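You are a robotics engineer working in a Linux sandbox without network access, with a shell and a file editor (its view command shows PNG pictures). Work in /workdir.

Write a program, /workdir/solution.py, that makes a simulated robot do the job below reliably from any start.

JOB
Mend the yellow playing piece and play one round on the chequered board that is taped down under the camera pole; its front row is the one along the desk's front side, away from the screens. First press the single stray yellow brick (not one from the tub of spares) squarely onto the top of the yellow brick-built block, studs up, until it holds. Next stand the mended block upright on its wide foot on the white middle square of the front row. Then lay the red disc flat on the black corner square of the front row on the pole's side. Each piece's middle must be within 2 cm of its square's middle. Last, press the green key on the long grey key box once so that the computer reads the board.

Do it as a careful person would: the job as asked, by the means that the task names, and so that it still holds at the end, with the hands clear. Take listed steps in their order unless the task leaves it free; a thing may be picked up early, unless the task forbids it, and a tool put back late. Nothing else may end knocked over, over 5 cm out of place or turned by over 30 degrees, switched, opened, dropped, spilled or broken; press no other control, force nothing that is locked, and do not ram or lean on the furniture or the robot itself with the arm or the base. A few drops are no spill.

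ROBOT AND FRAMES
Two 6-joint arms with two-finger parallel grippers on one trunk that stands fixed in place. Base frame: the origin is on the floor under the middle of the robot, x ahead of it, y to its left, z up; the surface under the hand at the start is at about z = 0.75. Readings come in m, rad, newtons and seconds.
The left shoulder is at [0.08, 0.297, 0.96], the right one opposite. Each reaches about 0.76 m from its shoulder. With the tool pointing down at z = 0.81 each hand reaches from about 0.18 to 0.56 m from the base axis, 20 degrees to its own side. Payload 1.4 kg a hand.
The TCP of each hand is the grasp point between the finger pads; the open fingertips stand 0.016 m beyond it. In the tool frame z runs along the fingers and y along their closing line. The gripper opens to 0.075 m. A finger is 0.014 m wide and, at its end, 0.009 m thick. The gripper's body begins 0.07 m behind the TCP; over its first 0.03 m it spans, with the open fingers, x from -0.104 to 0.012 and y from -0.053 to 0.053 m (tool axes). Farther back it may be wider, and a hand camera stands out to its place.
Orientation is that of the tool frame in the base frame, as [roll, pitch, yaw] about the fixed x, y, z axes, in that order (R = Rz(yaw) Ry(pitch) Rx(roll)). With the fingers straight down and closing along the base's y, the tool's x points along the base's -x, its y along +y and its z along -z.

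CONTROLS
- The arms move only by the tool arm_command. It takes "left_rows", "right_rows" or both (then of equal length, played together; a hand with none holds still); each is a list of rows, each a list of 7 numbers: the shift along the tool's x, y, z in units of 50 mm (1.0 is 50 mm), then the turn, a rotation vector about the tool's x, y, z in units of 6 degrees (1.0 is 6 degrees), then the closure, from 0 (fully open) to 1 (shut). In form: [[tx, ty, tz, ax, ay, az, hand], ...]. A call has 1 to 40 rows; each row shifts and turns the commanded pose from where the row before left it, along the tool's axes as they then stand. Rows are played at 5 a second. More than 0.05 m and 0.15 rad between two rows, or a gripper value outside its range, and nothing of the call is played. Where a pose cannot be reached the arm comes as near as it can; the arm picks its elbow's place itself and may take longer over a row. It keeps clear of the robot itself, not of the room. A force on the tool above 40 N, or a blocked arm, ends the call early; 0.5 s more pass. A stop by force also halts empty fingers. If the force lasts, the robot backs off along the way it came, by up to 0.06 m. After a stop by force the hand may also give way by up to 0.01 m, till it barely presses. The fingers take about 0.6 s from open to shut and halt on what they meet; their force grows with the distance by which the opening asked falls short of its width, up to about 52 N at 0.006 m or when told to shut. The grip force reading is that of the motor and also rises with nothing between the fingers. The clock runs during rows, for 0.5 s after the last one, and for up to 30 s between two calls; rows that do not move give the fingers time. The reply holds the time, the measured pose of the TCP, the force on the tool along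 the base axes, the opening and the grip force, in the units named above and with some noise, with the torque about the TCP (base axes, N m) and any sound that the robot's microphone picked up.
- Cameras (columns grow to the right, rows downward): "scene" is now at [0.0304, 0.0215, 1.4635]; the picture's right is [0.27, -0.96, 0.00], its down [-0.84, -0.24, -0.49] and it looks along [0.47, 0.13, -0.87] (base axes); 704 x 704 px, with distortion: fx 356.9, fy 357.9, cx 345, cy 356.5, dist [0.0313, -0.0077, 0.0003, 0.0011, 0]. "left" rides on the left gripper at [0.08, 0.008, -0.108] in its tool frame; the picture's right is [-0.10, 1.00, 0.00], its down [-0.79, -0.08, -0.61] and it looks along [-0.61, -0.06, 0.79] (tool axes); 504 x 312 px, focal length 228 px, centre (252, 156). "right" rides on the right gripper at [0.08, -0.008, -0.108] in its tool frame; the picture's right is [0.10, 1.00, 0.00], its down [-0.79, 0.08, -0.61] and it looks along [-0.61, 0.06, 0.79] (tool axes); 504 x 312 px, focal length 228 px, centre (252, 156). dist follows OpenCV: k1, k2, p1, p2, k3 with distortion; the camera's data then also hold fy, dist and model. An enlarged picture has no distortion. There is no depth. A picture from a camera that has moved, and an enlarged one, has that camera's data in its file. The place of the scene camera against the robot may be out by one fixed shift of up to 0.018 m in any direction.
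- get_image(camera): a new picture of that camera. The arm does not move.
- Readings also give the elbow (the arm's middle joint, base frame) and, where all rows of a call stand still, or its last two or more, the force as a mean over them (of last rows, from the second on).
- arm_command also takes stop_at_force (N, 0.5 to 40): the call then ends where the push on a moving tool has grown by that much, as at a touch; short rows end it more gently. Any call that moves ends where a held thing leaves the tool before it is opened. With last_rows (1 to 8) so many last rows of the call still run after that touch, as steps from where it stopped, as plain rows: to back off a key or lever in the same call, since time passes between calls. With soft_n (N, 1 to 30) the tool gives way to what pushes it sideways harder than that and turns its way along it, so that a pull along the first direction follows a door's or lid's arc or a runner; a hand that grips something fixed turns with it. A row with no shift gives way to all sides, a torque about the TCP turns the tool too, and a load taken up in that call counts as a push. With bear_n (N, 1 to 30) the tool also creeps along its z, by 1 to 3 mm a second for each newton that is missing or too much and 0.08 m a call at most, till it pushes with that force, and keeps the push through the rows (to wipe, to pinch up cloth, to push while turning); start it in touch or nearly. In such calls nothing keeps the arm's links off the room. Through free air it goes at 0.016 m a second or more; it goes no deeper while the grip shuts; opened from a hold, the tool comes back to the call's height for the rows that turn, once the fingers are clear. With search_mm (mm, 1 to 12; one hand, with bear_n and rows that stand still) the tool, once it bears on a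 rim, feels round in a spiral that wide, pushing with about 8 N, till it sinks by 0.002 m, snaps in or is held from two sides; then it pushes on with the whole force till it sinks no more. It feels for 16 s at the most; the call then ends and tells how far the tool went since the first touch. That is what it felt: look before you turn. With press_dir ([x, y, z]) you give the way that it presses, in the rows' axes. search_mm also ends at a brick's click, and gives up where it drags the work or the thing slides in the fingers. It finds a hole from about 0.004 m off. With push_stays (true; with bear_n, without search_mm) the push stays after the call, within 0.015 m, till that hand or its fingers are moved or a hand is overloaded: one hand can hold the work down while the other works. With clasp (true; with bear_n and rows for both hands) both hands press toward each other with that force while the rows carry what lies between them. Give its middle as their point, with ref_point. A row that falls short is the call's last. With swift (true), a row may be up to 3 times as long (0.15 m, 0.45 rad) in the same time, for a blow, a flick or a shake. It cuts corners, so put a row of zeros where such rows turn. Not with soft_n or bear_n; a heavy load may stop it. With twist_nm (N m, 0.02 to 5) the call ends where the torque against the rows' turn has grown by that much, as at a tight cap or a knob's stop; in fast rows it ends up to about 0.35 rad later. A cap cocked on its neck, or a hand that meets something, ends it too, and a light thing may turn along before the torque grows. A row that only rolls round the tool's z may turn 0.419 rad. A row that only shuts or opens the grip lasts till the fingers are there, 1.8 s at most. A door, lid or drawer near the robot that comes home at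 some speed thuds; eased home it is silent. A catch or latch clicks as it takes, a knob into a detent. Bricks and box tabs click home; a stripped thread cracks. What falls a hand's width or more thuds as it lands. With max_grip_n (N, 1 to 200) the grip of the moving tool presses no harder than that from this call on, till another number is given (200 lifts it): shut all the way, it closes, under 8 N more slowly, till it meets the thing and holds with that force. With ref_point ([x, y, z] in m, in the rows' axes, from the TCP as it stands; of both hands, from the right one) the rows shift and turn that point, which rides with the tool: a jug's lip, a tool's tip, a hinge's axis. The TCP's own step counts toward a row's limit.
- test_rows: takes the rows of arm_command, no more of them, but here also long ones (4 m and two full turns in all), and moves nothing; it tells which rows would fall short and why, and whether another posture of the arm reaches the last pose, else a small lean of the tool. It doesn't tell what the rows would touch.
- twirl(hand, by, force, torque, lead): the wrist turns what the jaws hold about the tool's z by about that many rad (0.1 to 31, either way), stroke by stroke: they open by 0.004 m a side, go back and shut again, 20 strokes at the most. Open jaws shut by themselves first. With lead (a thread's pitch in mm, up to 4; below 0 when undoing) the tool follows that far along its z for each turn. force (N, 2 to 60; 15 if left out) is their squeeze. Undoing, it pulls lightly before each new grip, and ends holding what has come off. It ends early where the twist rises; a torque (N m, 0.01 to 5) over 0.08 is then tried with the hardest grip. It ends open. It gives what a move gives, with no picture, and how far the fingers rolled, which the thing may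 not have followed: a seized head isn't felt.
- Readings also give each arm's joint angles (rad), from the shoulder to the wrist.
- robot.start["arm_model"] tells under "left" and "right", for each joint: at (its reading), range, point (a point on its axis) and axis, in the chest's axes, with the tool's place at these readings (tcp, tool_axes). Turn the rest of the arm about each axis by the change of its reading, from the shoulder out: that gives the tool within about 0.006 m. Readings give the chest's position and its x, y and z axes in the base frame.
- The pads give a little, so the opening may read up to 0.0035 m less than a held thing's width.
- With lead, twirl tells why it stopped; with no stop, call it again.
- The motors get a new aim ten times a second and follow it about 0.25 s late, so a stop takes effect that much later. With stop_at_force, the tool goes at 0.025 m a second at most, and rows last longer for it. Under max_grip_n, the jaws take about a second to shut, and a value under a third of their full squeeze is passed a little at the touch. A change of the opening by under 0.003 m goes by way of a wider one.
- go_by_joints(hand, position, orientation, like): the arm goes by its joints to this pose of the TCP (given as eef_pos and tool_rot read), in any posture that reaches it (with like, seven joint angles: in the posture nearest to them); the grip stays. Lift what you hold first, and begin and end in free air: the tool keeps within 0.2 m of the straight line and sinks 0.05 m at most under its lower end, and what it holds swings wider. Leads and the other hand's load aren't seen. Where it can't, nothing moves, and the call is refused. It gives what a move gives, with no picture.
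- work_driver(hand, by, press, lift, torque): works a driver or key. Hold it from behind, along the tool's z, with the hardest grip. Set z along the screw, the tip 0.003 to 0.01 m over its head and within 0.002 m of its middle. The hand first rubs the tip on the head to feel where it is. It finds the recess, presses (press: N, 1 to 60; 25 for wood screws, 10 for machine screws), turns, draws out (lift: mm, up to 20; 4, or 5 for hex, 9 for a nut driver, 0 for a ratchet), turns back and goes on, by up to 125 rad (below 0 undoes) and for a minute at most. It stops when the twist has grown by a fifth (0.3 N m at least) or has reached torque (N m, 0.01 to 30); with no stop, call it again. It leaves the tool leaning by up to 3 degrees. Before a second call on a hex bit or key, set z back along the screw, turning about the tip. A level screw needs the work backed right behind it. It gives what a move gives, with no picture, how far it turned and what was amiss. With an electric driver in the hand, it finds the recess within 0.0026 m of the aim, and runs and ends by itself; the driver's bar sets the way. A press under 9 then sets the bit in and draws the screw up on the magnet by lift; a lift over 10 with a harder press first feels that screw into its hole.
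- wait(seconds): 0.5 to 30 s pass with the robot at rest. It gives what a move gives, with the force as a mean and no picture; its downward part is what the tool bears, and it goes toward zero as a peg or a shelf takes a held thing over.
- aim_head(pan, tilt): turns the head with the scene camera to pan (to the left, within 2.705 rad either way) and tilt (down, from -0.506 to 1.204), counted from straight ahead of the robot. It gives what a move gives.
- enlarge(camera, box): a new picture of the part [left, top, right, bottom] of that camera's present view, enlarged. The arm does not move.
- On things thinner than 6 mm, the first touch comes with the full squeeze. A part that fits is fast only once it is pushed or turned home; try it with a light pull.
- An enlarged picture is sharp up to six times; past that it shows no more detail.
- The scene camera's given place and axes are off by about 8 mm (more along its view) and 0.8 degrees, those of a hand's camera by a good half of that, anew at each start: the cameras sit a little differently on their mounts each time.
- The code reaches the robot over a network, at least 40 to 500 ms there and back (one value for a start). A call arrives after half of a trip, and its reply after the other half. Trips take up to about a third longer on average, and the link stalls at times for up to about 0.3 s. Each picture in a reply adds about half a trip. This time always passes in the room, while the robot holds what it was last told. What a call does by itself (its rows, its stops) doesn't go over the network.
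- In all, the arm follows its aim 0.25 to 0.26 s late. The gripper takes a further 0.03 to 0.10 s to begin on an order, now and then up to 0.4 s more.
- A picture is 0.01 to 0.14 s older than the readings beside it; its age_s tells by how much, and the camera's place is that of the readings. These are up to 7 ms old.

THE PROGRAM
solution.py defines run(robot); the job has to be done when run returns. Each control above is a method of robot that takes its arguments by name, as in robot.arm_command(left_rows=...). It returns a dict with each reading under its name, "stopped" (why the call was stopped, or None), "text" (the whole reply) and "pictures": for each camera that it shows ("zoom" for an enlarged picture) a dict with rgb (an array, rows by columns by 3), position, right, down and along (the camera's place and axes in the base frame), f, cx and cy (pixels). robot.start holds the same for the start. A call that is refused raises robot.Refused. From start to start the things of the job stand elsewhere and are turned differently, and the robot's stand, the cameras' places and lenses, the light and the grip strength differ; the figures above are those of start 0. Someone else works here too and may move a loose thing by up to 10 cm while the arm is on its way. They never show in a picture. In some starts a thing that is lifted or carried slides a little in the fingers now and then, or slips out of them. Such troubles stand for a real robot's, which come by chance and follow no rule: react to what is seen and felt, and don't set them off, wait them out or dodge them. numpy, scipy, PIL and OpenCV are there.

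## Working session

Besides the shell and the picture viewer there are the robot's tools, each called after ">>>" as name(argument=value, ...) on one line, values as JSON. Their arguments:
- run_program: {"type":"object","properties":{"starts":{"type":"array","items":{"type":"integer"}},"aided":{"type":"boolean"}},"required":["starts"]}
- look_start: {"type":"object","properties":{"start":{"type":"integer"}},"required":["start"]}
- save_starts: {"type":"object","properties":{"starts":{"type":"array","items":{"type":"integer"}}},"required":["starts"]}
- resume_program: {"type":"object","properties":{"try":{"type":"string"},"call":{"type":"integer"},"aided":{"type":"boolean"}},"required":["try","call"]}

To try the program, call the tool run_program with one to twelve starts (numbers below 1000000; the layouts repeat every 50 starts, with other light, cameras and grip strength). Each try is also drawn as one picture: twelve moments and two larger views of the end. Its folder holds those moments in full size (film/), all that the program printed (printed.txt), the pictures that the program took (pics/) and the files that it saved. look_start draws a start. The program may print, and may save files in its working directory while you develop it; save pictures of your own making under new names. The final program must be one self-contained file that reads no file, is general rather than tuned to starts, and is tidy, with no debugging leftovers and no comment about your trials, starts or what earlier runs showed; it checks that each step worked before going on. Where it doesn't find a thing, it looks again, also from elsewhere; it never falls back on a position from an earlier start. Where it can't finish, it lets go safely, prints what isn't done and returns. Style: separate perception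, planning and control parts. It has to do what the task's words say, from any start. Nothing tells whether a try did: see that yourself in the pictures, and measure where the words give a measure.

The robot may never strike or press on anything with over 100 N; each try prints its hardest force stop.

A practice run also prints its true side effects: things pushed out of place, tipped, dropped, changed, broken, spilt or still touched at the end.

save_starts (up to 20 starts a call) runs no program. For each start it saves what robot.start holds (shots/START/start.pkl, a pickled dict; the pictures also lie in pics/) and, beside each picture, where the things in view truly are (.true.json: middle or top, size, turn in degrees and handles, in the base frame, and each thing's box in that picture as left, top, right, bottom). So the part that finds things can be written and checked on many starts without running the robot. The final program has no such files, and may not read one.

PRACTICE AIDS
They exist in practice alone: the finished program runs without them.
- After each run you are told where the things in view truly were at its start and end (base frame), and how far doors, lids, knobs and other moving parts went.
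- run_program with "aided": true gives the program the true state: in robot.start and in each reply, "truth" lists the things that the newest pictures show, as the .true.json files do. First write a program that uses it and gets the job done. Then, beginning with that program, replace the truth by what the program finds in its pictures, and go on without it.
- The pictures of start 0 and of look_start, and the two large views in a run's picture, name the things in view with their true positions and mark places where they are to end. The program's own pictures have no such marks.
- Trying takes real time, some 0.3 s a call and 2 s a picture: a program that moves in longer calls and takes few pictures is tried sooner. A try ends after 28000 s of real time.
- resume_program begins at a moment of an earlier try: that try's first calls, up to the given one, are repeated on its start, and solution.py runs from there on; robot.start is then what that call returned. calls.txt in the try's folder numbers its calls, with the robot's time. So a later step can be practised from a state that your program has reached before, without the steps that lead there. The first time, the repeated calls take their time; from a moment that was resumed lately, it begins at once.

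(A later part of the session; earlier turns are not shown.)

```bash
cd /workdir; cat src/a_geom.py src/b_shapes.py src/d_find.py
```

```text
"""Mend the yellow block, set it and the red disc on the taped board, press the green key.

The file has four parts: geometry, perception, planning and control. Poses are 4 x 4
matrices in the base frame, lengths are in metres and angles in radians.
"""
import copy
import functools
import itertools
from collections import defaultdict, namedtuple

import cv2
import numpy as np
from scipy.ndimage import gaussian_filter1d
from scipy.optimize import minimize
from scipy.spatial.transform import Rotation

# ======================================================================================
# Geometry
# ======================================================================================

MM = 0.001
DEG = np.pi / 180
X, Y, Z = np.eye(3)
CORNERS = np.array(list(itertools.product((-1, 1), repeat=3)))


def rotation(vector):
    """The matrix of a rotation vector."""
    return cv2.Rodrigues(np.asarray(vector, float))[0]


def rotvec(matrix):
    """The rotation vector of a matrix."""
    return Rotation.from_matrix(matrix).as_rotvec()


def frame(axes=np.eye(3), origin=(0, 0, 0)):
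    pose = np.eye(4)
    pose[:3, :3], pose[:3, 3] = axes, origin
    return pose


def turn(vector):
    return frame(rotation(vector))


def shift(vector):
    return frame(origin=vector)


def inverse(pose):
    return np.linalg.inv(pose)


def apply(pose, points):
    """Points of a pose's frame in its parent frame; with a stack of poses, once for each."""
    origin = pose[:3, 3] if pose.ndim == 2 else pose[..., None, :3, 3]
    return np.asarray(points) @ np.swapaxes(pose[..., :3, :3], -1, -2) + origin


def turned_about(pose, vector, point):
    """The pose after a rotation about a point, both given in the pose's parent frame."""
    return shift(point) @ turn(vector) @ shift(-np.asarray(point)) @ pose


def difference(goal, pose):
    """Shift and rotation vector, along the base axes, that take a pose to a goal."""
    return np.r_[goal[:3, 3] - pose[:3, 3], rotvec(goal[:3, :3] @ pose[:3, :3].T)]


def displaced(pose, step):
    """The pose after a step as `difference` gives it."""
    return frame(rotation(step[3:]) @ pose[:3, :3], pose[:3, 3] + step[:3])


def dot(a, b):
    return (a * b).sum(-1)


def unit(vector):
    return vector / (np.linalg.norm(vector, axis=-1, keepdims=True) + 1e-12)


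def heading(vector):
    return np.arctan2(vector[1], vector[0])


def level_distance(a, b):
    return float(np.hypot(a[0] - b[0], a[1] - b[1]))


def circle(count):
    angles = np.linspace(0, 2 * np.pi, count, endpoint=False)
    return np.c_[np.cos(angles), np.sin(angles), np.zeros(count)]


def steps_within(limit, step):
    """Evenly spaced values from -limit to limit, zero among them."""
    count = int(round(limit / step))
    return np.linspace(-limit, limit, 2 * count + 1) if count else [0]


# ======================================================================================
# Perception: what the things look like
# ======================================================================================

DESK_LEVEL = 0.75
BOARD_LEVEL = DESK_LEVEL + 3 * MM
KEY_BOX_LEVEL = DESK_LEVEL + 30 * MM

STUD_PITCH = 8 * MM
BRICK_SIZE = np.array([31.8, 15.8, 9.6]) * MM
DISC_RADIUS, DISC_HEIGHT = 24.5 * MM, 6 * MM
SQUARE = np.array([59, 58]) * MM               # in depth, along a row
PAPER = 1.5 * SQUARE + 11 * MM                 # half the board with its white margin
KEY_PITCH, KEY_RECESS, KEY_CAP, KEY_HEIGHT = 34 * MM, 25.5 * MM, 20.6 * MM, 5 * MM


def line_edge(a, b, spacing=0.9 * MM):
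    """An edge is a stack of points, their tangents and the way they face (zero for any way)."""
    points = np.linspace(a, b, int(np.linalg.norm(np.subtract(b, a)) / spacing) + 2)[1:-1]
    return np.stack(np.broadcast_arrays(points, unit(np.subtract(b, a)), np.zeros(3)))


def ring_edge(middle, radius, count, facing):
    ring = circle(count)
    return np.stack(np.broadcast_arrays(middle + radius * ring, np.cross(ring, Z), facing))


def box_edges(middle, size, spacing=0.9 * MM):
    corners = np.unique(middle + CORNERS * size / 2, axis=0)
    return [line_edge(a, b, spacing) for a, b in itertools.combinations(corners, 2) if np.count_nonzero(a != b) == 1]


class Shape:
    """A rigid thing as its edges and the boxes (middle, size) that can hide them."""

    def __init__(self, edges, boxes=(), middle=(0, 0, 0)):
        self.points, self.tangents, self.facing = np.concatenate(edges, 1)
        self.boxes, self.middle = boxes, np.array(middle, float)

    def visible_edges(self, pose, eye):
        """Points and tangents, in the shape's frame, of the edges that an eye can see."""
        sight = unit(apply(inverse(pose), eye) - self.points) + 1e-9
        seen = (dot(self.facing, sight) > 0.12) | ~self.facing.any(1)
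        for middle, size in self.boxes:
            near = (middle - size / 2 + 1e-5 - self.points) / sight
            far = (middle + size / 2 - 1e-5 - self.points) / sight
            enters, leaves = np.minimum(near, far).max(1), np.maximum(near, far).min(1)
            seen &= ~((enters < leaves) & (leaves > 0))
        return self.points[seen], self.tangents[seen]


class Piece(Shape):
    """A loose thing. Its origin lies in the middle of its underside.

    `solids` are the corners of its convex parts and `attitudes` the turns in which it can lie,
    upright first. `widths` pairs each axis along which it can be pinched with its width there.
    """

    def __init__(self, name, colour, height, edges, boxes, solids, widths, downs, symmetry):
        super().__init__(edges, boxes, Z * height / 2)
        self.name, self.colour, self.height = name, colour, height
        self.solids, self.corners = solids, np.concatenate(solids)
        self.span = np.linalg.norm(np.ptp(self.corners, axis=0))
        self.widths, self.symmetry = widths, symmetry
        self.attitudes = [np.eye(4)] + [turn(unit(np.cross(Z, down) + 1e-9 * X) * np.arccos(-unit(down)[2]))
                                        for down in downs]

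    def placed(self, pose):
        return [apply(pose, solid) for solid in self.solids]

    def resting(self, attitude, spot):
        """The pose in which the piece lies on a spot, turned as the attitude is."""
        middle, lowest = apply(attitude, self.middle), apply(attitude, self.corners)[:, 2].min()
        return shift(spot - [middle[0], middle[1], lowest]) @ attitude

    def settled(self, pose, spot):
        """The resting pose on a spot that is nearest to a measured pose."""
        mirrored = [attitude[2, :3] * [side, side, 1] for attitude in self.attitudes for side in (1, -1)]
        up = pose[:3, :3] @ max(mirrored, key=lambda axis: axis @ pose[2, :3])
        return self.resting(turn(np.cross(up, Z)) @ frame(pose[:3, :3]), spot)

    def resting_poses(self, spot):
        """Every way in which the piece can lie on a spot."""
        poses = []
        for attitude in self.attitudes:
            period = self.symmetry if abs(attitude[2, 2]) > 0.99 else 2 * np.pi
            poses += [self.resting(turn(Z * yaw) @ attitude, spot) for yaw in np.arange(0, period, 10 * DEG)]
        return poses


def is_upright(pose):
    return pose[2, 2] > np.cos(20 * DEG)


def brick_piece(name, storeys):
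    """The single brick (no storeys), or a foot of two bricks with so many storeys on it."""
    height = (storeys + 1) * BRICK_SIZE[2]
    columns = STUD_PITCH * np.array([-1.5, -0.5, 0.5, 1.5])
    studs = [(x, y, height) for x in columns for y in columns[1:3]]
    seats = [(0, 0, level * BRICK_SIZE[2]) for level in range(bool(storeys), storeys + 1)]
    if storeys:
        seats += [(0, -STUD_PITCH, 0), (0, STUD_PITCH, 0)]
        studs += [(x, y, BRICK_SIZE[2]) for x in columns for y in columns[::3]]
    boxes = [(seat + Z * BRICK_SIZE[2] / 2, BRICK_SIZE) for seat in seats]
    solids = [middle + CORNERS * size / 2 for middle, size in boxes]
    edges = [edge for box in boxes for edge in box_edges(*box)]
    for stud in np.array(studs):
        solids.append(np.r_[circle(8), circle(8) + Z * 0.75] * 2.4 * MM + stud)
        edges += [ring_edge(stud + Z * 1.8 * MM, 2.35 * MM, 16, Z), ring_edge(stud + Z * 1.8 * MM, 0.85 * MM, 8, Z),
                  ring_edge(stud, 2.4 * MM, 16, circle(16))]
    edges += [ring_edge(X * x * STUD_PITCH, 3.2 * MM, 20, -Z) for x in (-1, 0, 1) if not storeys]
    flank = Y * storeys * BRICK_SIZE[2] + Z * STUD_PITCH if storeys else Y
    return Piece(name, "yellow", height, edges, boxes, solids, widths=[(X, BRICK_SIZE[0]), (Y, BRICK_SIZE[1])],
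                 downs=[flank, X, Z], symmetry=np.pi)


def disc_piece():
    rim = circle(32) * DISC_RADIUS
    edges = [ring_edge(Z * (DISC_HEIGHT - 0.3 * MM), DISC_RADIUS - 0.2 * MM, 120, Z),
             ring_edge(Z * 0.3 * MM, DISC_RADIUS - 0.2 * MM, 120, circle(120))]
    return Piece("disc", "red", DISC_HEIGHT, edges, [], [np.r_[rim, rim + Z * DISC_HEIGHT]],
                 widths=[(axis, 2 * DISC_RADIUS) for axis in circle(24)[:12]], downs=[], symmetry=1 * DEG)


def board_shape():
    """The board; its origin lies in the middle square and x runs from the front row to the back."""
    edges = box_edges(np.zeros(3), np.r_[2 * PAPER, 0], 3 * MM)
    for row, column in ((0, 0), (-1, -1), (-1, 1), (1, -1), (1, 1)):
        edges += box_edges(np.r_[SQUARE * [row, column], 0], np.r_[SQUARE, 0], 2 * MM)
    return Shape(edges)


def key_shape():
    """Three keys in a row along x; the origin lies on the box's top, under the first."""
    edges, boxes = [], []
    for place in np.arange(3)[:, None] * X * KEY_PITCH:
        edges += box_edges(place, (X + Y) * KEY_RECESS)
        edges += box_edges(place + Z * (KEY_HEIGHT - 0.7 * MM), (X + Y) * KEY_CAP)
        boxes.append((place + Z * 2 * MM, (X + Y) * KEY_CAP + Z * 4 * MM))
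    return Shape(edges, boxes)


BRICK, BLOCK, MENDED = brick_piece("brick", 0), brick_piece("block", 2), brick_piece("mended block", 3)
DISC, BOARD, KEYS = disc_piece(), board_shape(), key_shape()

FINGER_EDGES = np.array([                      # tool x, distance behind the pad, tool z
    [[6.1, 0.2, -2.4], [6.2, 3.3, -52.4]],
    [[5.2, 0.0, 14.5], [-3.8, 0.0, 14.6]],
    [[-8.5, -0.3, 11.1], [-37.7, 1.2, -21.6]],
    [[7.7, 2.2, 9.6], [7.9, 5.6, -10.3]],
    [[8.1, 6.3, -15.3], [8.1, 16.7, -40.0]]]) * MM
FINGER_EDGE_POINTS = (20, 4, 14, 10, 14)


def gripper_solids(tool, opening):
    """The corners of the two fingers and of the body behind them, for masking what they hide."""
    finger = np.r_[FINGER_EDGES.reshape(-1, 3), [[-45 * MM, 18 * MM, -52 * MM]]] + Y * opening / 2
    body = (CORNERS * [55, 53, 20] + [-47, 0, -75]) * MM
    return [apply(tool, solid) for solid in (finger, finger * [1, -1, 1], body)]


# ======================================================================================
# Perception: finding the things
# ======================================================================================

SEARCH_RADIUS = 0.9                            # around the robot's base
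BLIND_STRIP = 0.205                            # nearer than this, the robot's foot hides things from the head


def is_taped(view, board):
    """Whether strips of tape stick out beside the paper's corners."""
    ends = np.array([[[*(corner[:2] * (PAPER + offset * MM)), 0] for offset in (np.r_[4, -7], np.r_[-7, 4])]
                     for corner in CORNERS[::2]])
    grey = cv2.GaussianBlur(view.rgb.mean(2).astype(np.float32), (0, 0), 1)
    white = np.median(view.values_at(grey, apply(board, PATTERN_POINTS[PATTERN_WHITE > 0])))
    return (view.values_at(grey, apply(board, ends)).min(1) > 0.45 * white).sum() >= 2


def find_taped_board(camera):
    """The taped board's pose, but for quarter turns, or None."""
    grid = np.arange(-SEARCH_RADIUS, SEARCH_RADIUS, 14 * MM)
    spots = np.array([(x, y, BOARD_LEVEL) for x in grid for y in grid if x > 0.1 and np.hypot(x, y) < SEARCH_RADIUS])
    poses = np.concatenate([[turn(Z * yaw)] * len(spots) for yaw in np.arange(6) * 15 * DEG])
    poses[:, :3, 3] = np.tile(spots, (6, 1))
    scores = pattern_scores(camera.look(), poses)
    while scores.max() > 0.4:
        guess = poses[scores.argmax()]
        scores[np.linalg.norm(poses[:, :3, 3] - guess[:3, 3], axis=1) < 0.12] = 0
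        view = camera.look(guess[:3, 3], 0.32)
        merit, board = fit_board(view, guess, 15 * MM)
        if merit > BOARD_MERIT and is_taped(view, board):
            return board
    return None


def find_green_key(camera):
    """The pose of the row of keys that begins with a green one, or None."""
    fits = [(KEY_MERIT, None)]
    for spot in colour_spots(camera.look(), "green", KEY_BOX_LEVEL + KEY_HEIGHT):
        if np.hypot(*spot[:2]) < SEARCH_RADIUS:
            view = camera.look(spot, 0.2)
            guesses = [shift(spot - Z * KEY_HEIGHT) @ turn(Z * yaw) for yaw in np.arange(0, 360, 3) * DEG]
            fits.append(EdgeFitter(view).search(KEYS, guesses, 6 * MM))
    return max(fits, key=lambda fit: fit[0])[1]


def facing_front(board, keys):
    """The board turned so that its rows run along the desk, like the keys, and row -1 is in front."""
    back = np.cross(Z, keys[:3, 0])
    back *= np.sign(back @ board[:3, 3])
    return max((board @ turn(Z * quarter * np.pi / 2) for quarter in range(4)), key=lambda pose: pose[:3, 0] @ back)


def find_pole(view, board):
    """The foot of the dark upright pole beside the board, in the board's frame, or None."""
    feet = np.r_[np.arange(-0.2, -0.11, 2 * MM), np.arange(0.11, 0.2, 2 * MM)][:, None] * Y
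    axes = apply(board, feet)[:, None] + np.linspace(0.04, 0.36, 60)[:, None] * Z
    across = unit(np.cross(axes - view.origin, Z))
    light = np.log(view.rgb.mean(2).astype(np.float32) + 10)
    left, core_left, core, core_right, right = (view.values_at(light, axes + across * offset * MM)
                                                for offset in (-17, -6, 0, 6, 17))
    ridge = np.clip(np.minimum(left, right) - np.median([core_left, core, core_right], 0), -0.3, 0.5).mean(1)
    return feet[ridge.argmax()] if ridge.max() > 0.2 else None


def is_on_board(spot, board):
    return (abs(apply(inverse(board), spot)[:2]) < PAPER + 20 * MM).all()


def put_on_desk(view, piece, pose, board):
    """The pose moved along the line of sight until the piece rests on the desk or the board."""
    middle = apply(pose, piece.middle)
    level = BOARD_LEVEL if is_on_board(middle, board) else DESK_LEVEL
    height = apply(piece.settled(pose, np.zeros(3)), piece.middle)[2]
    return piece.settled(pose, view.on_level(view.project(middle), level + height) - Z * height)


def lies_alone(view, spot, board):
    """Whether a spot is on the board or has bare desk around it, not the wall of a tub or a panel."""
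    if is_on_board(spot, board):
        return True
    grey = view.rgb.min(2).astype(np.float32)
    black, white = np.percentile(view.values_at(grey, apply(board, PATTERN_POINTS)), [30, 85])
    around = view.values_at(grey, spot + circle(36) * np.arange(8, 76, 2)[:, None, None] * MM)
    return (around.max(0) < black + 0.15 * (white - black)).mean() > 1 / 3


def in_plain_sight(view, spot, board):
    return spot[0] > BLIND_STRIP and np.hypot(*spot[:2]) < SEARCH_RADIUS and lies_alone(view, spot, board)


def in_blind_strip(view, spot, board):
    return spot[0] < BLIND_STRIP + 40 * MM and level_distance(spot, view.origin) < 0.3


def find_pieces(camera, board, wanted):
    """The poses of the loose pieces, by piece, at the spots in view that are wanted."""
    whole, fits = camera.look(), []
    for colour, pieces in (("yellow", (BRICK, BLOCK, MENDED)), ("red", (DISC,))):
        for spot in colour_spots(whole, colour, DESK_LEVEL + 10 * MM):
            if wanted(whole, spot, board):
                view = camera.look(spot, 0.12)
                for piece in pieces:
                    guesses = piece.resting_poses(spot - Z * 10 * MM)
                    pose, evidence = fit_piece(view, piece, guesses, 30 * MM, camera.tilt_error)
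                    if pose is not None and abs(apply(pose, piece.corners)[:, 2].min() - DESK_LEVEL) < 35 * MM:
                        fits.append((evidence, piece, put_on_desk(view, piece, pose, board)))
    found = {}
    for _, piece, pose in sorted(fits, key=lambda fit: -fit[0]):
        middle = apply(pose, piece.middle)
        taken = any(other is piece or {other, piece} == {BLOCK, MENDED} or
                    other.colour == piece.colour and level_distance(middle, apply(place, other.middle)) < 17 * MM
                    for other, place in found.items())
        if not taken:
            found[piece] = pose
    return found


def sight_piece(camera, piece, expected, hidden=()):
    """A piece's pose as a hand camera sees it within some centimetres of a rough pose, or None."""
    middle = apply(expected, piece.middle)
    spots = colour_spots(camera.look(hidden=hidden), piece.colour, middle[2])
    for spot in sorted(spots, key=lambda spot: level_distance(spot, middle)):
        if level_distance(spot, middle) < 70 * MM:
            view = camera.look(spot, 0.1, hidden)
            guesses = [shift(spot - middle + unit(spot - view.origin) * depth) @ turned_about(expected, Z * yaw, middle)
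                       for yaw in steps_within(min(20 * DEG, piece.symmetry), 10 * DEG)
                       for depth in steps_within(20 * MM, 10 * MM)]
            pose, _ = fit_piece(view, piece, guesses, 20 * MM, tilt=4 * DEG, depth=5 * MM)
            if pose is not None:
                return pose
    return None


def track_piece(camera, piece, expected, hidden=(), radius=8 * MM):
    """A piece's pose as a hand camera sees it close to where it was last seen, or None."""
    view = camera.look(apply(expected, piece.middle), piece.span + 8 * MM, hidden)
    return fit_piece(view, piece, [expected], radius, tilt=3 * DEG, depth=4 * MM)[0]


def gauge_hold(camera, tool, piece, grasp):
    """How a piece sits in the fingers, as its pose in the tool frame, or None if it is not seen there."""
    expected = tool @ grasp.hold
    edges = EdgeFitter(camera.look(apply(expected, piece.middle), piece.span + 8 * MM))
    pinch = apply(tool, Z * 10 * MM)
    near, far = ([turned_about(expected, tool[:3, 1] * angle, pinch) for angle in steps_within(limit, 3 * DEG)]
                 for limit in (6 * DEG, 45 * DEG))
    score, pose = edges.search(piece, near, 3 * MM)
    if score < 0.75:
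        score, pose = max((score + 0.03, pose), edges.search(piece, far, 12 * MM), key=lambda fit: fit[0])
    hold = inverse(tool) @ pose
    line = hold[:3, :3] @ grasp.axis
    hold = turned_about(hold, np.cross(line, Y * np.sign(line[1])), apply(hold, piece.middle))
    return hold if score > HELD_MERIT else None


def gauge_seat(camera, brick, block, seat):
    """The block's pose and how far off its seat the brick is that rests on it, or None.

    Depth is the least sure part of a fit, so it is taken from the fact that the two touch.
    """
    view = camera.look(apply(block, MENDED.middle), MENDED.span + 8 * MM)
    score, brick = EdgeFitter(view).search(BRICK, [brick], 2 * MM)
    view.hide(BRICK.placed(brick))
    block, _ = fit_piece(view, BLOCK, [block], 8 * MM, tilt=3 * DEG, depth=4 * MM)
    if block is None or score < HELD_MERIT:
        return None
    placed, eye = inverse(block @ seat) @ brick, apply(inverse(block @ seat), view.origin)
    offset = placed[:3, 3] - eye * placed[2, 3] / eye[2]
    return block, np.r_[offset[:2], placed[2, 3], rotvec(placed[:3, :3])]


def sight_keys(camera, expected):
    """The pose of the row of keys as a hand camera sees it near a rough pose, or None."""
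    cap = apply(expected, Z * KEY_HEIGHT)
    for spot in colour_spots(camera.look(), "green", cap[2]):
        if level_distance(spot, cap) < 70 * MM:
            view = camera.look(spot + expected[:3, 0] * KEY_PITCH / 2, 0.12)
            guesses = poses_around(KEYS, shift(spot - cap) @ expected, view.origin, 4 * DEG, 6 * DEG, 24 * MM)
            merit, keys = EdgeFitter(view).search(KEYS, guesses, 5 * MM)
            if merit > KEY_MERIT:
                return keys
    return None
```

```bash
cd /workdir; cat src/c_fit.py src/e_chain.py; cat dev/logx.py dev/tr.sh dev/w.py dev/sub.py
```

```text
# ======================================================================================
# Perception: fitting shapes to pictures
# ======================================================================================

PIECE_MERIT, HELD_MERIT, BOARD_MERIT, KEY_MERIT = 0.45, 0.5, 0.6, 0.62      # a true fit scores more than this


class View:
    """A picture with the pose of its camera and the solids that are known to block its sight."""

    def __init__(self, picture, pose, hidden=()):
        self.rgb, self.pose = picture["rgb"], pose
        self.origin = self.pose[:3, 3]
        self.focal = np.array([picture["f"], picture.get("fy") or picture["f"]])
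        self.centre = np.array([picture["cx"], picture["cy"]]) - 0.5
        self.size = np.array(self.rgb.shape[1::-1])
        if picture.get("dist") is not None:
            matrix = np.array([[self.focal[0], 0, self.centre[0]], [0, self.focal[1], self.centre[1]], [0, 0, 1]])
            self.rgb = cv2.undistort(self.rgb, matrix, np.array(picture["dist"], float))
        self.open = np.ones(self.rgb.shape[:2], np.float32)
        self.hide(hidden)

    def hide(self, solids):
        self.open = self.open * (1 - cv2.dilate(self.outline(solids), np.ones((7, 7), np.uint8)))

    @staticmethod
    def stated_pose(picture):
        axes = np.array([picture["right"], picture["down"], picture["along"]]).T
        return frame(Rotation.from_matrix(axes).as_matrix(), picture["position"])

    def around(self, point, radius):
        """The part of the view within a radius of a point."""
        part, middle, half = copy.copy(self), self.project(point), radius * self.scale_at(point)
        low = np.clip(middle - half, 0, self.size - 32).astype(int)
        high = np.clip(middle + half, low + 32, self.size).astype(int)
        part.rgb, part.open = (image[low[1]:high[1], low[0]:high[0]] for image in (self.rgb, self.open))
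        part.centre, part.size = self.centre - low, high - low
        return part

    def local(self, points):
        return (np.asarray(points) - self.origin) @ self.pose[:3, :3]

    def project(self, points):
        local = self.local(points)
        return local[..., :2] / np.maximum(local[..., 2:], 1e-3) * self.focal + self.centre

    def rays(self, pixels):
        flat = (np.asarray(pixels, float) - self.centre) / self.focal
        return unit(np.concatenate([flat, np.ones_like(flat[..., :1])], -1) @ self.pose[:3, :3].T)

    def on_level(self, pixels, height):
        """Where the pixels' rays meet a level plane."""
        rays = self.rays(pixels)
        return self.origin + rays * (height - self.origin[2]) / np.minimum(rays[..., 2:], -1e-3)

    def values_at(self, image, points):
        return sample(image, self.project(points))

    def scale_at(self, point):
        """Pixels to the metre at a point."""
        return self.focal[0] / self.local(point)[2]

    def outline(self, solids, scale=1.0):
        """The mask of convex solids, each given by its corners."""
        mask = np.zeros((int(self.size[1] * scale), int(self.size[0] * scale)), np.uint8)
        for corners in solids:
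            pixels = np.clip((self.project(corners) + 0.5) * scale - 0.5, -2e4, 2e4)
            cv2.fillConvexPoly(mask, cv2.convexHull(np.round(pixels * 16).astype(np.int32)), 1, shift=4)
        return mask

    def edge_normals(self, points, tangents):
        """The pixels of points on edges, and the edges' normals in the picture."""
        pixels = self.project(points)
        along = self.project(points + tangents * 1e-4) - pixels
        return pixels, unit(np.stack([along[..., 1], -along[..., 0]], -1))


def sample(image, pixels):
    """Values of an image between its pixels; zero outside."""
    flat = np.ascontiguousarray(pixels, np.float32).reshape(-1, pixels.shape[-2], 2)
    values = cv2.remap(image, flat, None, cv2.INTER_LINEAR, borderValue=0)
    return values.reshape(pixels.shape[:-1] + image.shape[2:])


class EdgeFitter:
    """Finds the pose at which a shape's edges lie on the edges of one view, tilting it only if allowed."""

    BINS = 8

    def __init__(self, view, may_tilt=True):
        self.view = view
        self.damping = np.diag([1e4] * 3 + [30 if may_tilt else 1e12] * 2 + [30])
        rgb = view.rgb.astype(np.float32)
        light = rgb[..., :2].mean(2)
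        norm = 32 * (cv2.GaussianBlur(light, (0, 0), 5) + 15)
        self.tensor = np.zeros(light.shape + (2,), np.float32)
        for channel in (light, light - rgb[..., 2]):
            smooth = cv2.GaussianBlur(channel, (0, 0), 0.8)
            gx, gy = cv2.Scharr(smooth, cv2.CV_32F, 1, 0) / norm, cv2.Scharr(smooth, cv2.CV_32F, 0, 1) / norm
            self.tensor += np.dstack([gx * gx - gy * gy, 2 * gx * gy])

    @staticmethod
    def _across(tensor, normals):
        nx, ny = normals[..., 0], normals[..., 1]
        return np.sqrt(np.clip(tensor[..., 0] * (nx * nx - ny * ny) + tensor[..., 1] * 2 * nx * ny, 0, None))

    def _profiles(self, pixels, normals, offsets):
        """Edge strength along each point's normal."""
        spots = pixels[:, None] + normals[:, None] * offsets[:, None]
        return self._across(sample(self.tensor, spots), normals[:, None])

    def _edges(self, shape, pose):
        points, tangents = shape.visible_edges(pose, self.view.origin)
        clear = self.view.values_at(self.view.open, apply(pose, points)) > 0.9
        return points[clear], tangents[clear]

    def _in_picture(self, pose, points, tangents):
        return self.view.edge_normals(apply(pose, points), tangents @ pose[:3, :3].T)

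    def score(self, shape, pose):
        """From 0 to 1: how well the picture shows the edges of the shape at this pose."""
        points, tangents = self._edges(shape, pose)
        if len(points) < 40:
            return 0.0
        strength = self._profiles(*self._in_picture(pose, points, tangents), np.array([-0.7, 0, 0.7])).max(1)
        return float((strength / (strength + 0.03)).mean())

    def refine(self, shape, pose, widths=(3, 2, 1.5, 1.5, 1.2, 1.2)):
        """Draws the shape's edges onto the nearest edges of the picture."""
        for width in widths:
            points, tangents = self._edges(shape, pose)
            if len(points) < 40:
                break
            pixels, normals = self._in_picture(pose, points, tangents)
            offsets = np.arange(-2.5 * width - 2, 2.5 * width + 2.01, 0.25)
            strength = gaussian_filter1d(self._profiles(pixels, normals, offsets), 3.5, axis=1)
            peaks = (strength >= np.roll(strength, 1, 1)) & (strength > np.roll(strength, -1, 1))
            peaks[:, [0, -1]] = False
            merit = peaks * strength / (strength + 0.04) * np.exp(-0.5 * (offsets / (1.5 * width)) ** 2)
            targets = pixels + normals * offsets[merit.argmax(1), None]
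            for _ in range(4):
                placed = apply(pose, points)
                local = self.view.local(placed)
                miss = ((self.view.project(placed) - targets) * normals).sum(1)
                slope = np.c_[normals, -(normals * local[:, :2]).sum(1) / local[:, 2]] / local[:, 2:]
                slope = slope @ self.view.pose[:3, :3].T * self.view.focal[0]
                jacobian = np.c_[slope, np.cross(placed - pose[:3, 3], slope)]
                weighted = jacobian.T * merit.max(1) / (1 + (miss / (0.6 * width)) ** 2)
                pose = displaced(pose, -np.linalg.solve(weighted @ jacobian + self.damping, weighted @ miss))
        return pose

    def _response_maps(self):
        """Half-size maps of edge strength, one for each edge direction."""
        maps = []
        for normal in circle(2 * self.BINS)[:self.BINS].astype(np.float32):
            strength = self._across(self.tensor, normal)
            strength = cv2.GaussianBlur(cv2.dilate(strength / (strength + 0.05), np.ones((3, 3))), (0, 0), 1.2)
            strength = strength[::2, ::2]
            maps.append((strength - 0.7 * cv2.GaussianBlur(strength, (0, 0), 3.5)) * self.view.open[::2, ::2])
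        return np.array(maps)

    def search(self, shape, guesses, radius, tries=4):
        """Slides each guess over the picture by up to `radius`; returns the best score and pose."""
        scale = self.view.scale_at(apply(guesses[0], shape.middle))
        reach = int(np.clip(radius * scale / 2, 2, 24))
        maps = np.pad(self._response_maps, [(0, 0), (2 * reach,) * 2, (2 * reach,) * 2])
        windows = np.lib.stride_tricks.sliding_window_view(maps, (2 * reach + 1,) * 2, (1, 2))
        found, seen_at = [], None
        for pose in guesses:
            if seen_at is None or np.trace(seen_at[:3, :3].T @ pose[:3, :3]) < 1 + 2 * np.cos(12 * DEG):
                seen_at = pose
                points, tangents = (a[::2] for a in shape.visible_edges(pose, self.view.origin))
            pixels, normals = self._in_picture(pose, points, tangents)
            bins = np.round(heading(normals.T) / np.pi * self.BINS).astype(int) % self.BINS
            cells = np.clip(np.round(pixels / 2).astype(int) + reach, 0, np.array(windows.shape[2:0:-1]) - 1)
            response = windows[bins, cells[:, 1], cells[:, 0]].mean(0)
            row, column = np.unravel_index(response.argmax(), response.shape)
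            found.append((response.max(), pose, 2 * (np.array([column, row]) - reach)))
        results = []
        for _, pose, slide in sorted(found, key=lambda item: -item[0])[:tries]:
            step = self.view.pose[:3, :2] @ slide / self.view.scale_at(apply(pose, shape.middle))
            pose = self.refine(shape, shift(step) @ pose)
            results.append((self.score(shape, pose), pose))
        return max(results, key=lambda item: item[0])


def poses_around(shape, pose, eye, tilt, yaw, depth):
    """Guesses around a pose, within so much tilt, yaw and distance from the eye."""
    middle = apply(pose, shape.middle)
    sight = unit(middle - eye)
    across = unit(np.cross(Z, sight))
    return [shift(sight * d) @ turned_about(pose, a * across + b * np.cross(across, Z) + c * Z, middle)
            for c in steps_within(yaw, 3 * DEG) for a in steps_within(tilt, 3 * DEG)
            for b in steps_within(tilt, 4 * DEG) for d in steps_within(depth, 4 * MM)]


def colour_mask(rgb, colour):
    red, green, blue = np.moveaxis(cv2.GaussianBlur(rgb.astype(np.float32), (0, 0), 0.7), 2, 0)
    if colour == "yellow":
        mask = (green - blue > 0.45 * green + 5) & (green > 0.55 * red) & (green < 1.1 * red)
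    elif colour == "red":
        mask = red - np.maximum(green, blue) > 0.5 * red + 5
    else:
        mask = (green - red > 0.3 * green + 5) & (green - blue > 0.2 * green + 3)
    return mask.astype(np.uint8)


def colour_spots(view, colour, level):
    """The places on a level where patches of a colour lie that are about as large as a piece."""
    mask = cv2.morphologyEx(colour_mask(view.rgb, colour) * (view.open > 0), cv2.MORPH_CLOSE, np.ones((3, 3)))
    _, _, stats, centres = cv2.connectedComponentsWithStats(mask)
    spots = view.on_level(centres[1:], level)
    sizes = [np.sqrt(area) / view.scale_at(spot) for area, spot in zip(stats[1:, cv2.CC_STAT_AREA], spots)]
    return [spot for spot, size in zip(spots, sizes) if 8 * MM < size < 70 * MM]


class OutlineFitter:
    """Compares a piece's outline with the patches of its colour in one view."""

    RESOLUTION = 1.2 / MM

    def __init__(self, view, colour, spot):
        self.view, self.scale = view, self.RESOLUTION / view.scale_at(spot)
        size = tuple((view.size * self.scale).astype(int))
        evidence = (colour_mask(view.rgb, colour) - np.float32(0.5)) * view.open
        self.evidence = cv2.resize(evidence, size, interpolation=cv2.INTER_AREA)
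        self.open = cv2.resize(view.open, size, interpolation=cv2.INTER_AREA)

    def _template(self, piece, pose):
        """Weights that ask for the colour inside the outline, and for none in a rim around it."""
        inside = self.view.outline(piece.placed(pose), self.scale)
        rim = (cv2.dilate(inside, np.ones((7, 7), np.uint8)) - inside) * self.open
        inside = inside * self.open
        return inside / max(inside.sum(), 50) - rim / max(rim.sum(), 50)

    def score(self, piece, pose):
        """Up to 1: how well the picture shows the piece's outline at this pose."""
        return float((self._template(piece, pose) * self.evidence).sum())

    def slide(self, piece, pose, radius):
        """Slides a pose over the picture by up to `radius`; returns the best score and pose."""
        reach, template = int(radius * self.RESOLUTION), self._template(piece, pose)
        x, y, width, height = cv2.boundingRect((template != 0).astype(np.uint8))
        if not width:
            return 0.0, pose
        window = np.pad(self.evidence, reach)[y:y + height + 2 * reach, x:x + width + 2 * reach]
        response = cv2.matchTemplate(window, template[y:y + height, x:x + width], cv2.TM_CCORR)
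        _, score, _, place = cv2.minMaxLoc(response)
        middle = apply(pose, piece.middle)
        pixel = self.view.project(middle) + (np.array(place) - reach) / self.scale
        return score, shift(self.view.on_level(pixel, middle[2]) - middle) @ pose


def fit_piece(view, piece, guesses, radius, tilt=0.0, depth=0.0):
    """Finds a piece by its outline among the guesses and then by its edges.

    Returns the pose, or None, and the evidence for it, which grows with the length of edge that fits.
    """
    middle = apply(guesses[0], piece.middle)
    view = view.around(middle, piece.span / 2 + radius + 6 * MM)
    outlines = OutlineFitter(view, piece.colour, middle)
    rough = sorted((outlines.slide(piece, guess, radius) for guess in guesses), key=lambda fit: -fit[0])
    distinct = []
    for score, pose in rough:
        alike = any(np.linalg.norm(difference(pose, other)[3:]) < 25 * DEG for other in distinct)
        if score > max(0.4, rough[0][0] - 0.12) and len(distinct) < 4 and not alike:
            distinct.append(pose)
    edges, fits = EdgeFitter(view, may_tilt=tilt > 0), [(None, 0.0)]
    for pose in distinct:
        yaw = min(6 * DEG, piece.symmetry)
        score, pose = edges.search(piece, poses_around(piece, pose, view.origin, tilt, yaw, depth), 4 * MM, 3)
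        outline, length = outlines.score(piece, pose), len(piece.visible_edges(pose, view.origin)[0])
        if score * outline > PIECE_MERIT:
            fits.append((pose, (score - 0.4) * length * outline ** 2))
    return max(fits, key=lambda fit: fit[1])


def board_pattern():
    """Points spread over the board and a little beyond it, and whether each is white."""
    along = np.array([-108, -93, -78, -58, -39, -19, 0, 19, 39, 58, 78, 93, 108]) * MM
    points = np.array(list(itertools.product(along, along, [0])))
    square = np.round(points[:, :2] / SQUARE)
    black = (abs(square).max(1) <= 1) & (square.sum(1) % 2 == 0)
    return points, ((abs(points[:, :2]) < PAPER).all(1) & ~black).astype(np.float32)


PATTERN_POINTS, PATTERN_WHITE = board_pattern()


def pattern_scores(view, poses):
    """For each pose of the board, the correlation of its pattern with what the picture shows."""
    image = np.dstack([cv2.GaussianBlur(view.rgb.min(2).astype(np.float32), (0, 0), 1) / 255, view.open])
    scores = []
    for part in np.array_split(poses, len(poses) // 4000 + 1):
        grey, weight = np.moveaxis(view.values_at(image, apply(part, PATTERN_POINTS)), -1, 0)
        total = weight.sum(1, keepdims=True) + 1e-6
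        grey, white = (values - dot(values, weight)[:, None] / total for values in (grey, PATTERN_WHITE))
        spread = np.sqrt((dot(grey ** 2, weight) + 0.003 * total[:, 0]) * dot(white ** 2, weight)) + 1e-6
        scores.append(dot(grey * white, weight) / spread * np.minimum(total[:, 0] / 50, 1))
    return np.concatenate(scores)


def fit_board(view, pose, spread):
    """The merit and pose of the board, searched within about `spread` of a guess."""
    scatter = np.random.default_rng(0).normal(size=(6000, 6)) * np.r_[[spread] * 3, [3 * DEG] * 3]
    for share in (1, 0.5, 0.3, 0.15):
        poses = np.repeat(pose[None], len(scatter), 0)
        poses[1:, :3, :3] = Rotation.from_rotvec(scatter[1:, 3:] * share).as_matrix() @ pose[:3, :3]
        poses[1:, :3, 3] += scatter[1:, :3] * share
        best = poses[np.argsort(-pattern_scores(view, poses))[:5]]
        pose = displaced(pose, np.mean([difference(other, pose) for other in best], 0))
    edges = EdgeFitter(view)
    pose = edges.refine(BOARD, pose, widths=(8, 6, 4, 3, 2, 1.5, 1.2))
    return min(edges.score(BOARD, pose), pattern_scores(view, pose[None])[0]), pose


def calibrate_mount(picture, tool, opening):
    """The hand camera's pose in the tool frame, corrected so that the fingers' edges fit."""
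    view = View(picture, inverse(tool) @ View.stated_pose(picture))
    points = np.concatenate([np.linspace(a, b, n) for (a, b), n in zip(FINGER_EDGES, FINGER_EDGE_POINTS)])
    tangents = np.repeat(unit(FINGER_EDGES[:, 1] - FINGER_EDGES[:, 0]), FINGER_EDGE_POINTS, 0)
    points, tangents = (np.r_[a, a * [1, -1, 1]] for a in (points + Y * opening / 2, tangents))
    nx, ny = view.edge_normals(points, tangents)[1].T
    grey = cv2.GaussianBlur(np.log(view.rgb.astype(np.float32).mean(2) + 10), (0, 0), 0.9)
    gradient = np.dstack([cv2.Sobel(grey, cv2.CV_32F, 1, 0), cv2.Sobel(grey, cv2.CV_32F, 0, 1)]) / 8

    def merit(offsets):
        gx, gy = np.moveaxis(sample(gradient, view.project(points - offsets[:, None])), -1, 0)
        strength = np.clip(abs(gx * nx + gy * ny) - abs(gx * ny - gy * nx), 0, None)
        return (strength / (strength + 0.04)).mean(1)

    sideways, forward = np.arange(-12, 12.1, 0.6), np.arange(-22, 22.1, 1.5)
    grid = np.array(list(itertools.product(sideways, sideways, forward))) @ view.pose[:3, :3].T
    best = grid[np.concatenate([merit(part * MM) for part in np.array_split(grid, 16)]).argmax()]
    simplex = best + np.r_[np.zeros((1, 3)), np.eye(3) / 2]
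    result = minimize(lambda offset: -merit(offset[None] * MM)[0], best, method="Nelder-Mead",
                      options=dict(initial_simplex=simplex, xatol=0.02, fatol=1e-4))
    return shift(result.x * MM) @ view.pose


# ======================================================================================
# Planning
# ======================================================================================

MOVING_JOINTS = [0, 1, 3, 4, 5, 6]
JOINT_STIFFNESS = np.array([80, 80, 80, 10, 10, 10])      # N m / rad
FINGERS_DOWN = turn(Y * np.pi)


def tool_pose(position, yaw, lean=0.0):
    """Fingers down with the hand camera behind; a lean points the fingers forward."""
    return shift(position) @ turn(Z * yaw) @ turn(-Y * lean) @ FINGERS_DOWN


class Chain:
    """The kinematics of one arm: a turret, three parallel joints and two at the wrist."""

    def __init__(self, start, side):
        model = start["arm_model"][side]
        chest = frame(np.array(start["chest axes"]).T, start["chest position"])
        self.rest = np.array(model["at"])[MOVING_JOINTS]
        self.low, self.high = np.array(model["range"])[MOVING_JOINTS].T
        self.points = apply(chest, np.array(model["point"])[MOVING_JOINTS])
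        self.axes = unit(np.array(model["axis"])[MOVING_JOINTS] @ chest[:3, :3].T)
        self.tool = chest @ frame(np.array(model["tool_axes"]).T, model["tcp"])
        self.tool[:3, :3] = Rotation.from_matrix(self.tool[:3, :3]).as_matrix()
        self.turret, shoulder, elbow, forearm_end, hand_joint, roll_joint = self.points
        wrist = hand_joint + self.axes[4] * dot(roll_joint - hand_joint, self.axes[4])
        self.wrist_in_tool = apply(inverse(self.tool), wrist)
        outward, mirror = np.cross(self.axes[1], Z), -np.sign(self.axes[0, 2])
        self.senses = np.array([mirror, 1, 1, 1, mirror, mirror])
        flat = lambda vector: dot(vector, outward) + 1j * dot(vector, Z)
        self.shoulder = flat(shoulder - self.turret)
        self.wrist_link = flat(wrist - forearm_end) / flat(mirror * self.axes[4])
        self.upper_arm, self.forearm = abs(flat(elbow - shoulder)), abs(flat(forearm_end - elbow))
        self.zero = self.rest - self.senses * self._link_angles(self.tool)

    def forward(self, angles):
        """The tool's pose and the Jacobian."""
        axes, origin = np.eye(3), np.zeros(3)
        places, directions = np.zeros((2, 6, 3))
        for i, (point, axis) in enumerate(zip(self.points, self.axes)):
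            places[i], directions[i] = axes @ point + origin, axes @ axis
            axes = axes @ rotation(axis * (angles[i] - self.rest[i]))
            origin = places[i] - axes @ point
        pose = frame(axes, origin) @ self.tool
        return pose, np.r_[np.cross(directions, pose[:3, 3] - places).T, directions.T]

    def _link_angles(self, poses):
        wrist = poses[..., :3, :3] @ self.wrist_in_tool + poses[..., :3, 3] - self.turret
        outward = unit(wrist * [1, 1, 0])
        across, back, camera_side = np.cross(Z, outward), -poses[..., :3, 2], poses[..., :3, 0]
        flat = lambda vector: dot(vector, outward) + 1j * dot(vector, Z)
        hinge = unit(np.cross(across, back))
        reach = flat(wrist) - self.wrist_link * flat(hinge) - self.shoulder
        cosine = (abs(reach) ** 2 - self.upper_arm ** 2 - self.forearm ** 2) / (2 * self.upper_arm * self.forearm)
        bend = np.arccos(np.clip(cosine, -1, 1))
        upper = np.angle(reach) + np.angle(self.upper_arm + self.forearm * np.exp(1j * bend))
        return np.stack([-np.arctan2(outward[..., 1], outward[..., 0]), -upper, bend,
                         upper - bend - np.angle(flat(hinge)), -np.arcsin(np.clip(dot(back, across), -1, 1)),
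                         np.arctan2(dot(camera_side, np.cross(hinge, back)), -dot(camera_side, hinge))], -1)

    def solve(self, poses):
        """Joint angles for any number of tool poses; out of reach, the elbow is straight."""
        return self.senses * self._link_angles(poses) + self.zero

    def slack(self, poses):
        """How far, in radians, the most cramped joint stays from its limit or from a straight elbow."""
        angles = self.solve(poses)
        room = np.minimum(angles - self.low, self.high - angles)
        room[..., 2] = np.minimum(room[..., 2], (angles[..., 2] - self.zero[2] - 0.2) / 2)
        return room.min(-1)
# appended to the program for development only
import pickle as _pk, time as _tm, sys as _sys, builtins as _bi, traceback as _tb
np.set_printoptions(precision=1,suppress=True,linewidth=200)
LOG=[]; _F=open('trace.txt','w'); _ST={}
def tr(*a): _bi.print(*a,file=_F,flush=True)
def print(*a): _bi.print(*a); tr('PRINT',*a)
def desc(T): return np.r_[T[:3,3]*1e3,np.degrees([-T[1,2],T[0,2],heading(T[:3,0])])]
def mmdeg(d): return np.r_[d[:3]*1e3,np.degrees(d[3:])]
def _who(k=2,n=3):
    f=_sys._getframe(k); o=[]
    while f and len(o)<n:
        if f.f_code.co_name not in('follow','move','act','look','<lambda>','w','<genexpr>'): o.append(f.f_code.co_name)
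        f=f.f_back
    return '<'.join(o)
_act=Link.act
def act(self,control,**k):
    r=_act(self,control,**k); LOG.append(dict(kind='move',control=control,args=k,r={a:b for a,b in r.items() if a not in('pictures','truth','arm_model')})); _ST['n']=_ST.get('n',0)+1
    a=_sys._getframe(1).f_locals.get('self')
    if isinstance(a,Arm): tr('  m%d %s %s t%.0f'%(_ST['n'],a.side[0],_who(2,2),r['time']),a.pose[:3,3]*1e3,'lag',mmdeg(difference(a.command,a.pose))[:3],'F%.1f op%.1f'%(a.force,a.opening*1e3),r['stopped'] or '',r.get('heard') or '')
    elif r.get('heard'): tr('HEARD',r['heard'])
    if r.get('heard') or r['stopped']: _bi.print('t%.0f'%r['time'],_who(2,2),r.get('heard') or '',(r['stopped'] or '')[:80])
    return r
Link.act=act
_pic=Link.picture
def picture(self,*a):
    _ST["n"]=_ST.get("n",0)+1
    r=self.robot.get_image(camera=a[0]) if len(a)<2 or a[1] is None else self.robot.enlarge(camera=a[0],box=[float(e) for e in a[1]])
    if r.get("heard"): tr("HEARD in picture",r["heard"])
    return r["pictures"][a[0] if len(a)<2 or a[1] is None else "zoom"]
Link.picture=picture
_look=Camera.look
def look(self,*a,**k):
    v=_look(self,*a,**k); d=dict(v.__dict__); d['open']=np.packbits(v.open>0); d['rgb']=cv2.imencode('.png',v.rgb)[1]
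    arm=getattr(self,'arm',None)
    LOG.append(dict(kind='pic',i=sum(l['kind']=='pic' for l in LOG),cam=self.name,tag=_who(2,1),view=d,tool=arm and arm.pose,opening=arm and arm.opening,time=self.link.readings['time'],fits=[],calls=[],at=a[:2])); v.log=LOG[-1]; return v
Camera.look=look
def _name(s): return [k for k,v in globals().items() if v is s][0]
def _note(view,shape,s,T,what):
    if hasattr(view,'log'):
        view.log['fits'].append((s,T,_name(shape),view.project(apply(T,shape.visible_edges(T,view.origin)[0])))); tr(' p%d %s %s %s %.2f'%(view.log['i'],view.log['tag'],what,_name(shape),s),desc(T))
_fp=fit_piece
def fit_piece(view,piece,*a,**k):
    _ST['in']=[]; T,e=_fp(view,piece,*a,**k); c=_ST.pop('in'); view.log['calls'].append(('fit_piece',_name(piece),a,k))
    if T is None: tr(' p%d %s %s NONE'%(view.log['i'],view.log['tag'],_name(piece)),['%.2f'%x for x,_ in c])
    else: _note(view,piece,[x for x,t in c if t is T][0],T,'e%.0f o%.2f up%.1f'%(e,OutlineFitter(view,piece.colour,T[:3,3]).score(piece,T),T[2,2]))
    return T,e
_fb=fit_board
def fit_board(view,*a):
    s,T=_fb(view,*a); view.log['calls'].append(('fit_board','BOARD',a,{})); _note(view,BOARD,s,T,'board'); return s,T
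_search=EdgeFitter.search
def search(self,shape,*a,**k):
    s,T=_search(self,shape,*a,**k)
    if 'in' in _ST: _ST['in'].append((s,T))
    else: self.view.log['calls'].append(('search',_name(shape),a,k)); _note(self.view,shape,s,T,'edges')
    return s,T
EdgeFitter.search=search
def _wrap(name,show):
    f=globals()[name]
    def w(*a,**k):
        r=f(*a,**k); tr(name,None if r is None else show(r)); return r
    globals()[name]=w
_wrap('gauge_hold',lambda H:desc(FINGERS_DOWN@H)); _wrap('find_pole',lambda p:p*1e3); _wrap('is_taped',str)
_wrap('find_pieces',lambda d:'; '.join('%s %s'%(p.name,desc(T)) for p,T in d.items()))
_wrap('plan_transfer',lambda t:'%s m%.2f w%.0f lean%.0f goal %s'%(t.side,t.merit,t.grasp.width*1e3,t.grasp.lean/DEG,desc(t.goal)))
_wrap('calibrate_mount',lambda T:T[:3,3]*1e3); _wrap('facing_front',desc)
_run=run
def run(robot):
    t0=_tm.process_time()
    try: _run(robot)
    except Exception: tr(_tb.format_exc()); raise
    finally: tr('cpu %.0f'%(_tm.process_time()-t0)); _pk.dump(dict(log=LOG,start=robot.start),open('log.pkl','wb'))
_wrap('gauge_seat',lambda r:mmdeg(r[1]))
_press=Arm.press
def press(self,*a):
    m=_sys._getframe(1).f_locals.get('self'); r=_press(self,*a)
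    if isinstance(m,Mender):
        tr('LOADED w%.0f F%.1f/%.1f'%(m.carrier.grasp.width*1e3,self.force,self.free_force),'corr',mmdeg(m.correction),'SNAP' if r else ''); gauge_seat(self.camera,m.carrier.pose,m.block,m.seat)
    return r
Arm.press=press
#!/bin/bash
# tr.sh run[:start] [grep -v pattern]
r=${1%%:*}; s=${1#*:}; [ "$s" = "$1" ] && s='*'
for d in /workdir/runs/$(printf %03d $r)_start$s; do echo "== $d"; grep -Ev "${2:-^  m}" $d/trace.txt | sed 's/  */ /g; s/\[ /[/g' | cut -c1-${3:-170}; done
# python3 w.py run[:start] sel cols scale [nofits] [fullsize]: montage of logged views with fits
import pickle,sys,glob; sys.path.insert(0,'/workdir/dev'); from mont import *
ims=[]
for spec in sys.argv[1].split('+'):
  for d in sorted(glob.glob("/workdir/runs/%03d_start%s"%(int(spec.split(":")[0]),(spec.split(":")+["*"])[1]))):
    P=[l for l in pickle.load(open(d+'/log.pkl','rb'))['log'] if l['kind']=='pic']
    sel=sys.argv[2].split(',') if len(sys.argv)>2 and sys.argv[2] else None
    if sel: sel=[x for s in sel for x in ([str(i) for i in range(int(s.split('-')[0]),int(s.split('-')[1])+1)] if '-' in s else [s])]
    for k,l in enumerate(P):
      if sel is None or l['tag'] in sel or str(k) in sel:
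        im=cv2.imdecode(l['view']['rgb'],1)
        if (len(sys.argv)<=5 or sys.argv[5]=='f') and l['fits']:
            f=max(l['fits'],key=lambda f:f[0])
            for u in f[3]: cv2.circle(im,tuple(np.round(np.clip(u,-999,999)*16).astype(int)),6 if im.shape[0]<400 else 20,(0,90,255),-1,cv2.LINE_AA,4)
        if im.shape[0]>312: im=cv2.resize(im,(312,312),interpolation=cv2.INTER_AREA) if len(sys.argv)<=6 else im
        cv2.putText(im,'s%s p%d %s %s'%(d.split('start')[1],k,l['tag'][:11],' '.join('%.2f'%f[0] for f in l['fits'])),(4,16),0,0.5,(0,255,255),1); ims.append(im)
mont(ims,int(sys.argv[3]) if len(sys.argv)>3 else 4,'/workdir/dev/m1.png',float(sys.argv[4]) if len(sys.argv)>4 else 0.8)
def sub(f,a,b):
    f='/workdir/'+f; s=open(f).read(); assert s.count(a)==1,(f,a[:60],s.count(a)); open(f,'w').write(s.replace(a,b))
def between(f,a,b,new):
    f='/workdir/'+f; s=open(f).read(); assert s.count(a)==1,(f,a,s.count(a)); i=s.index(a); j=s.index(b,i+1) if b else len(s); open(f,'w').write(s[:i]+new+s[j:])
```

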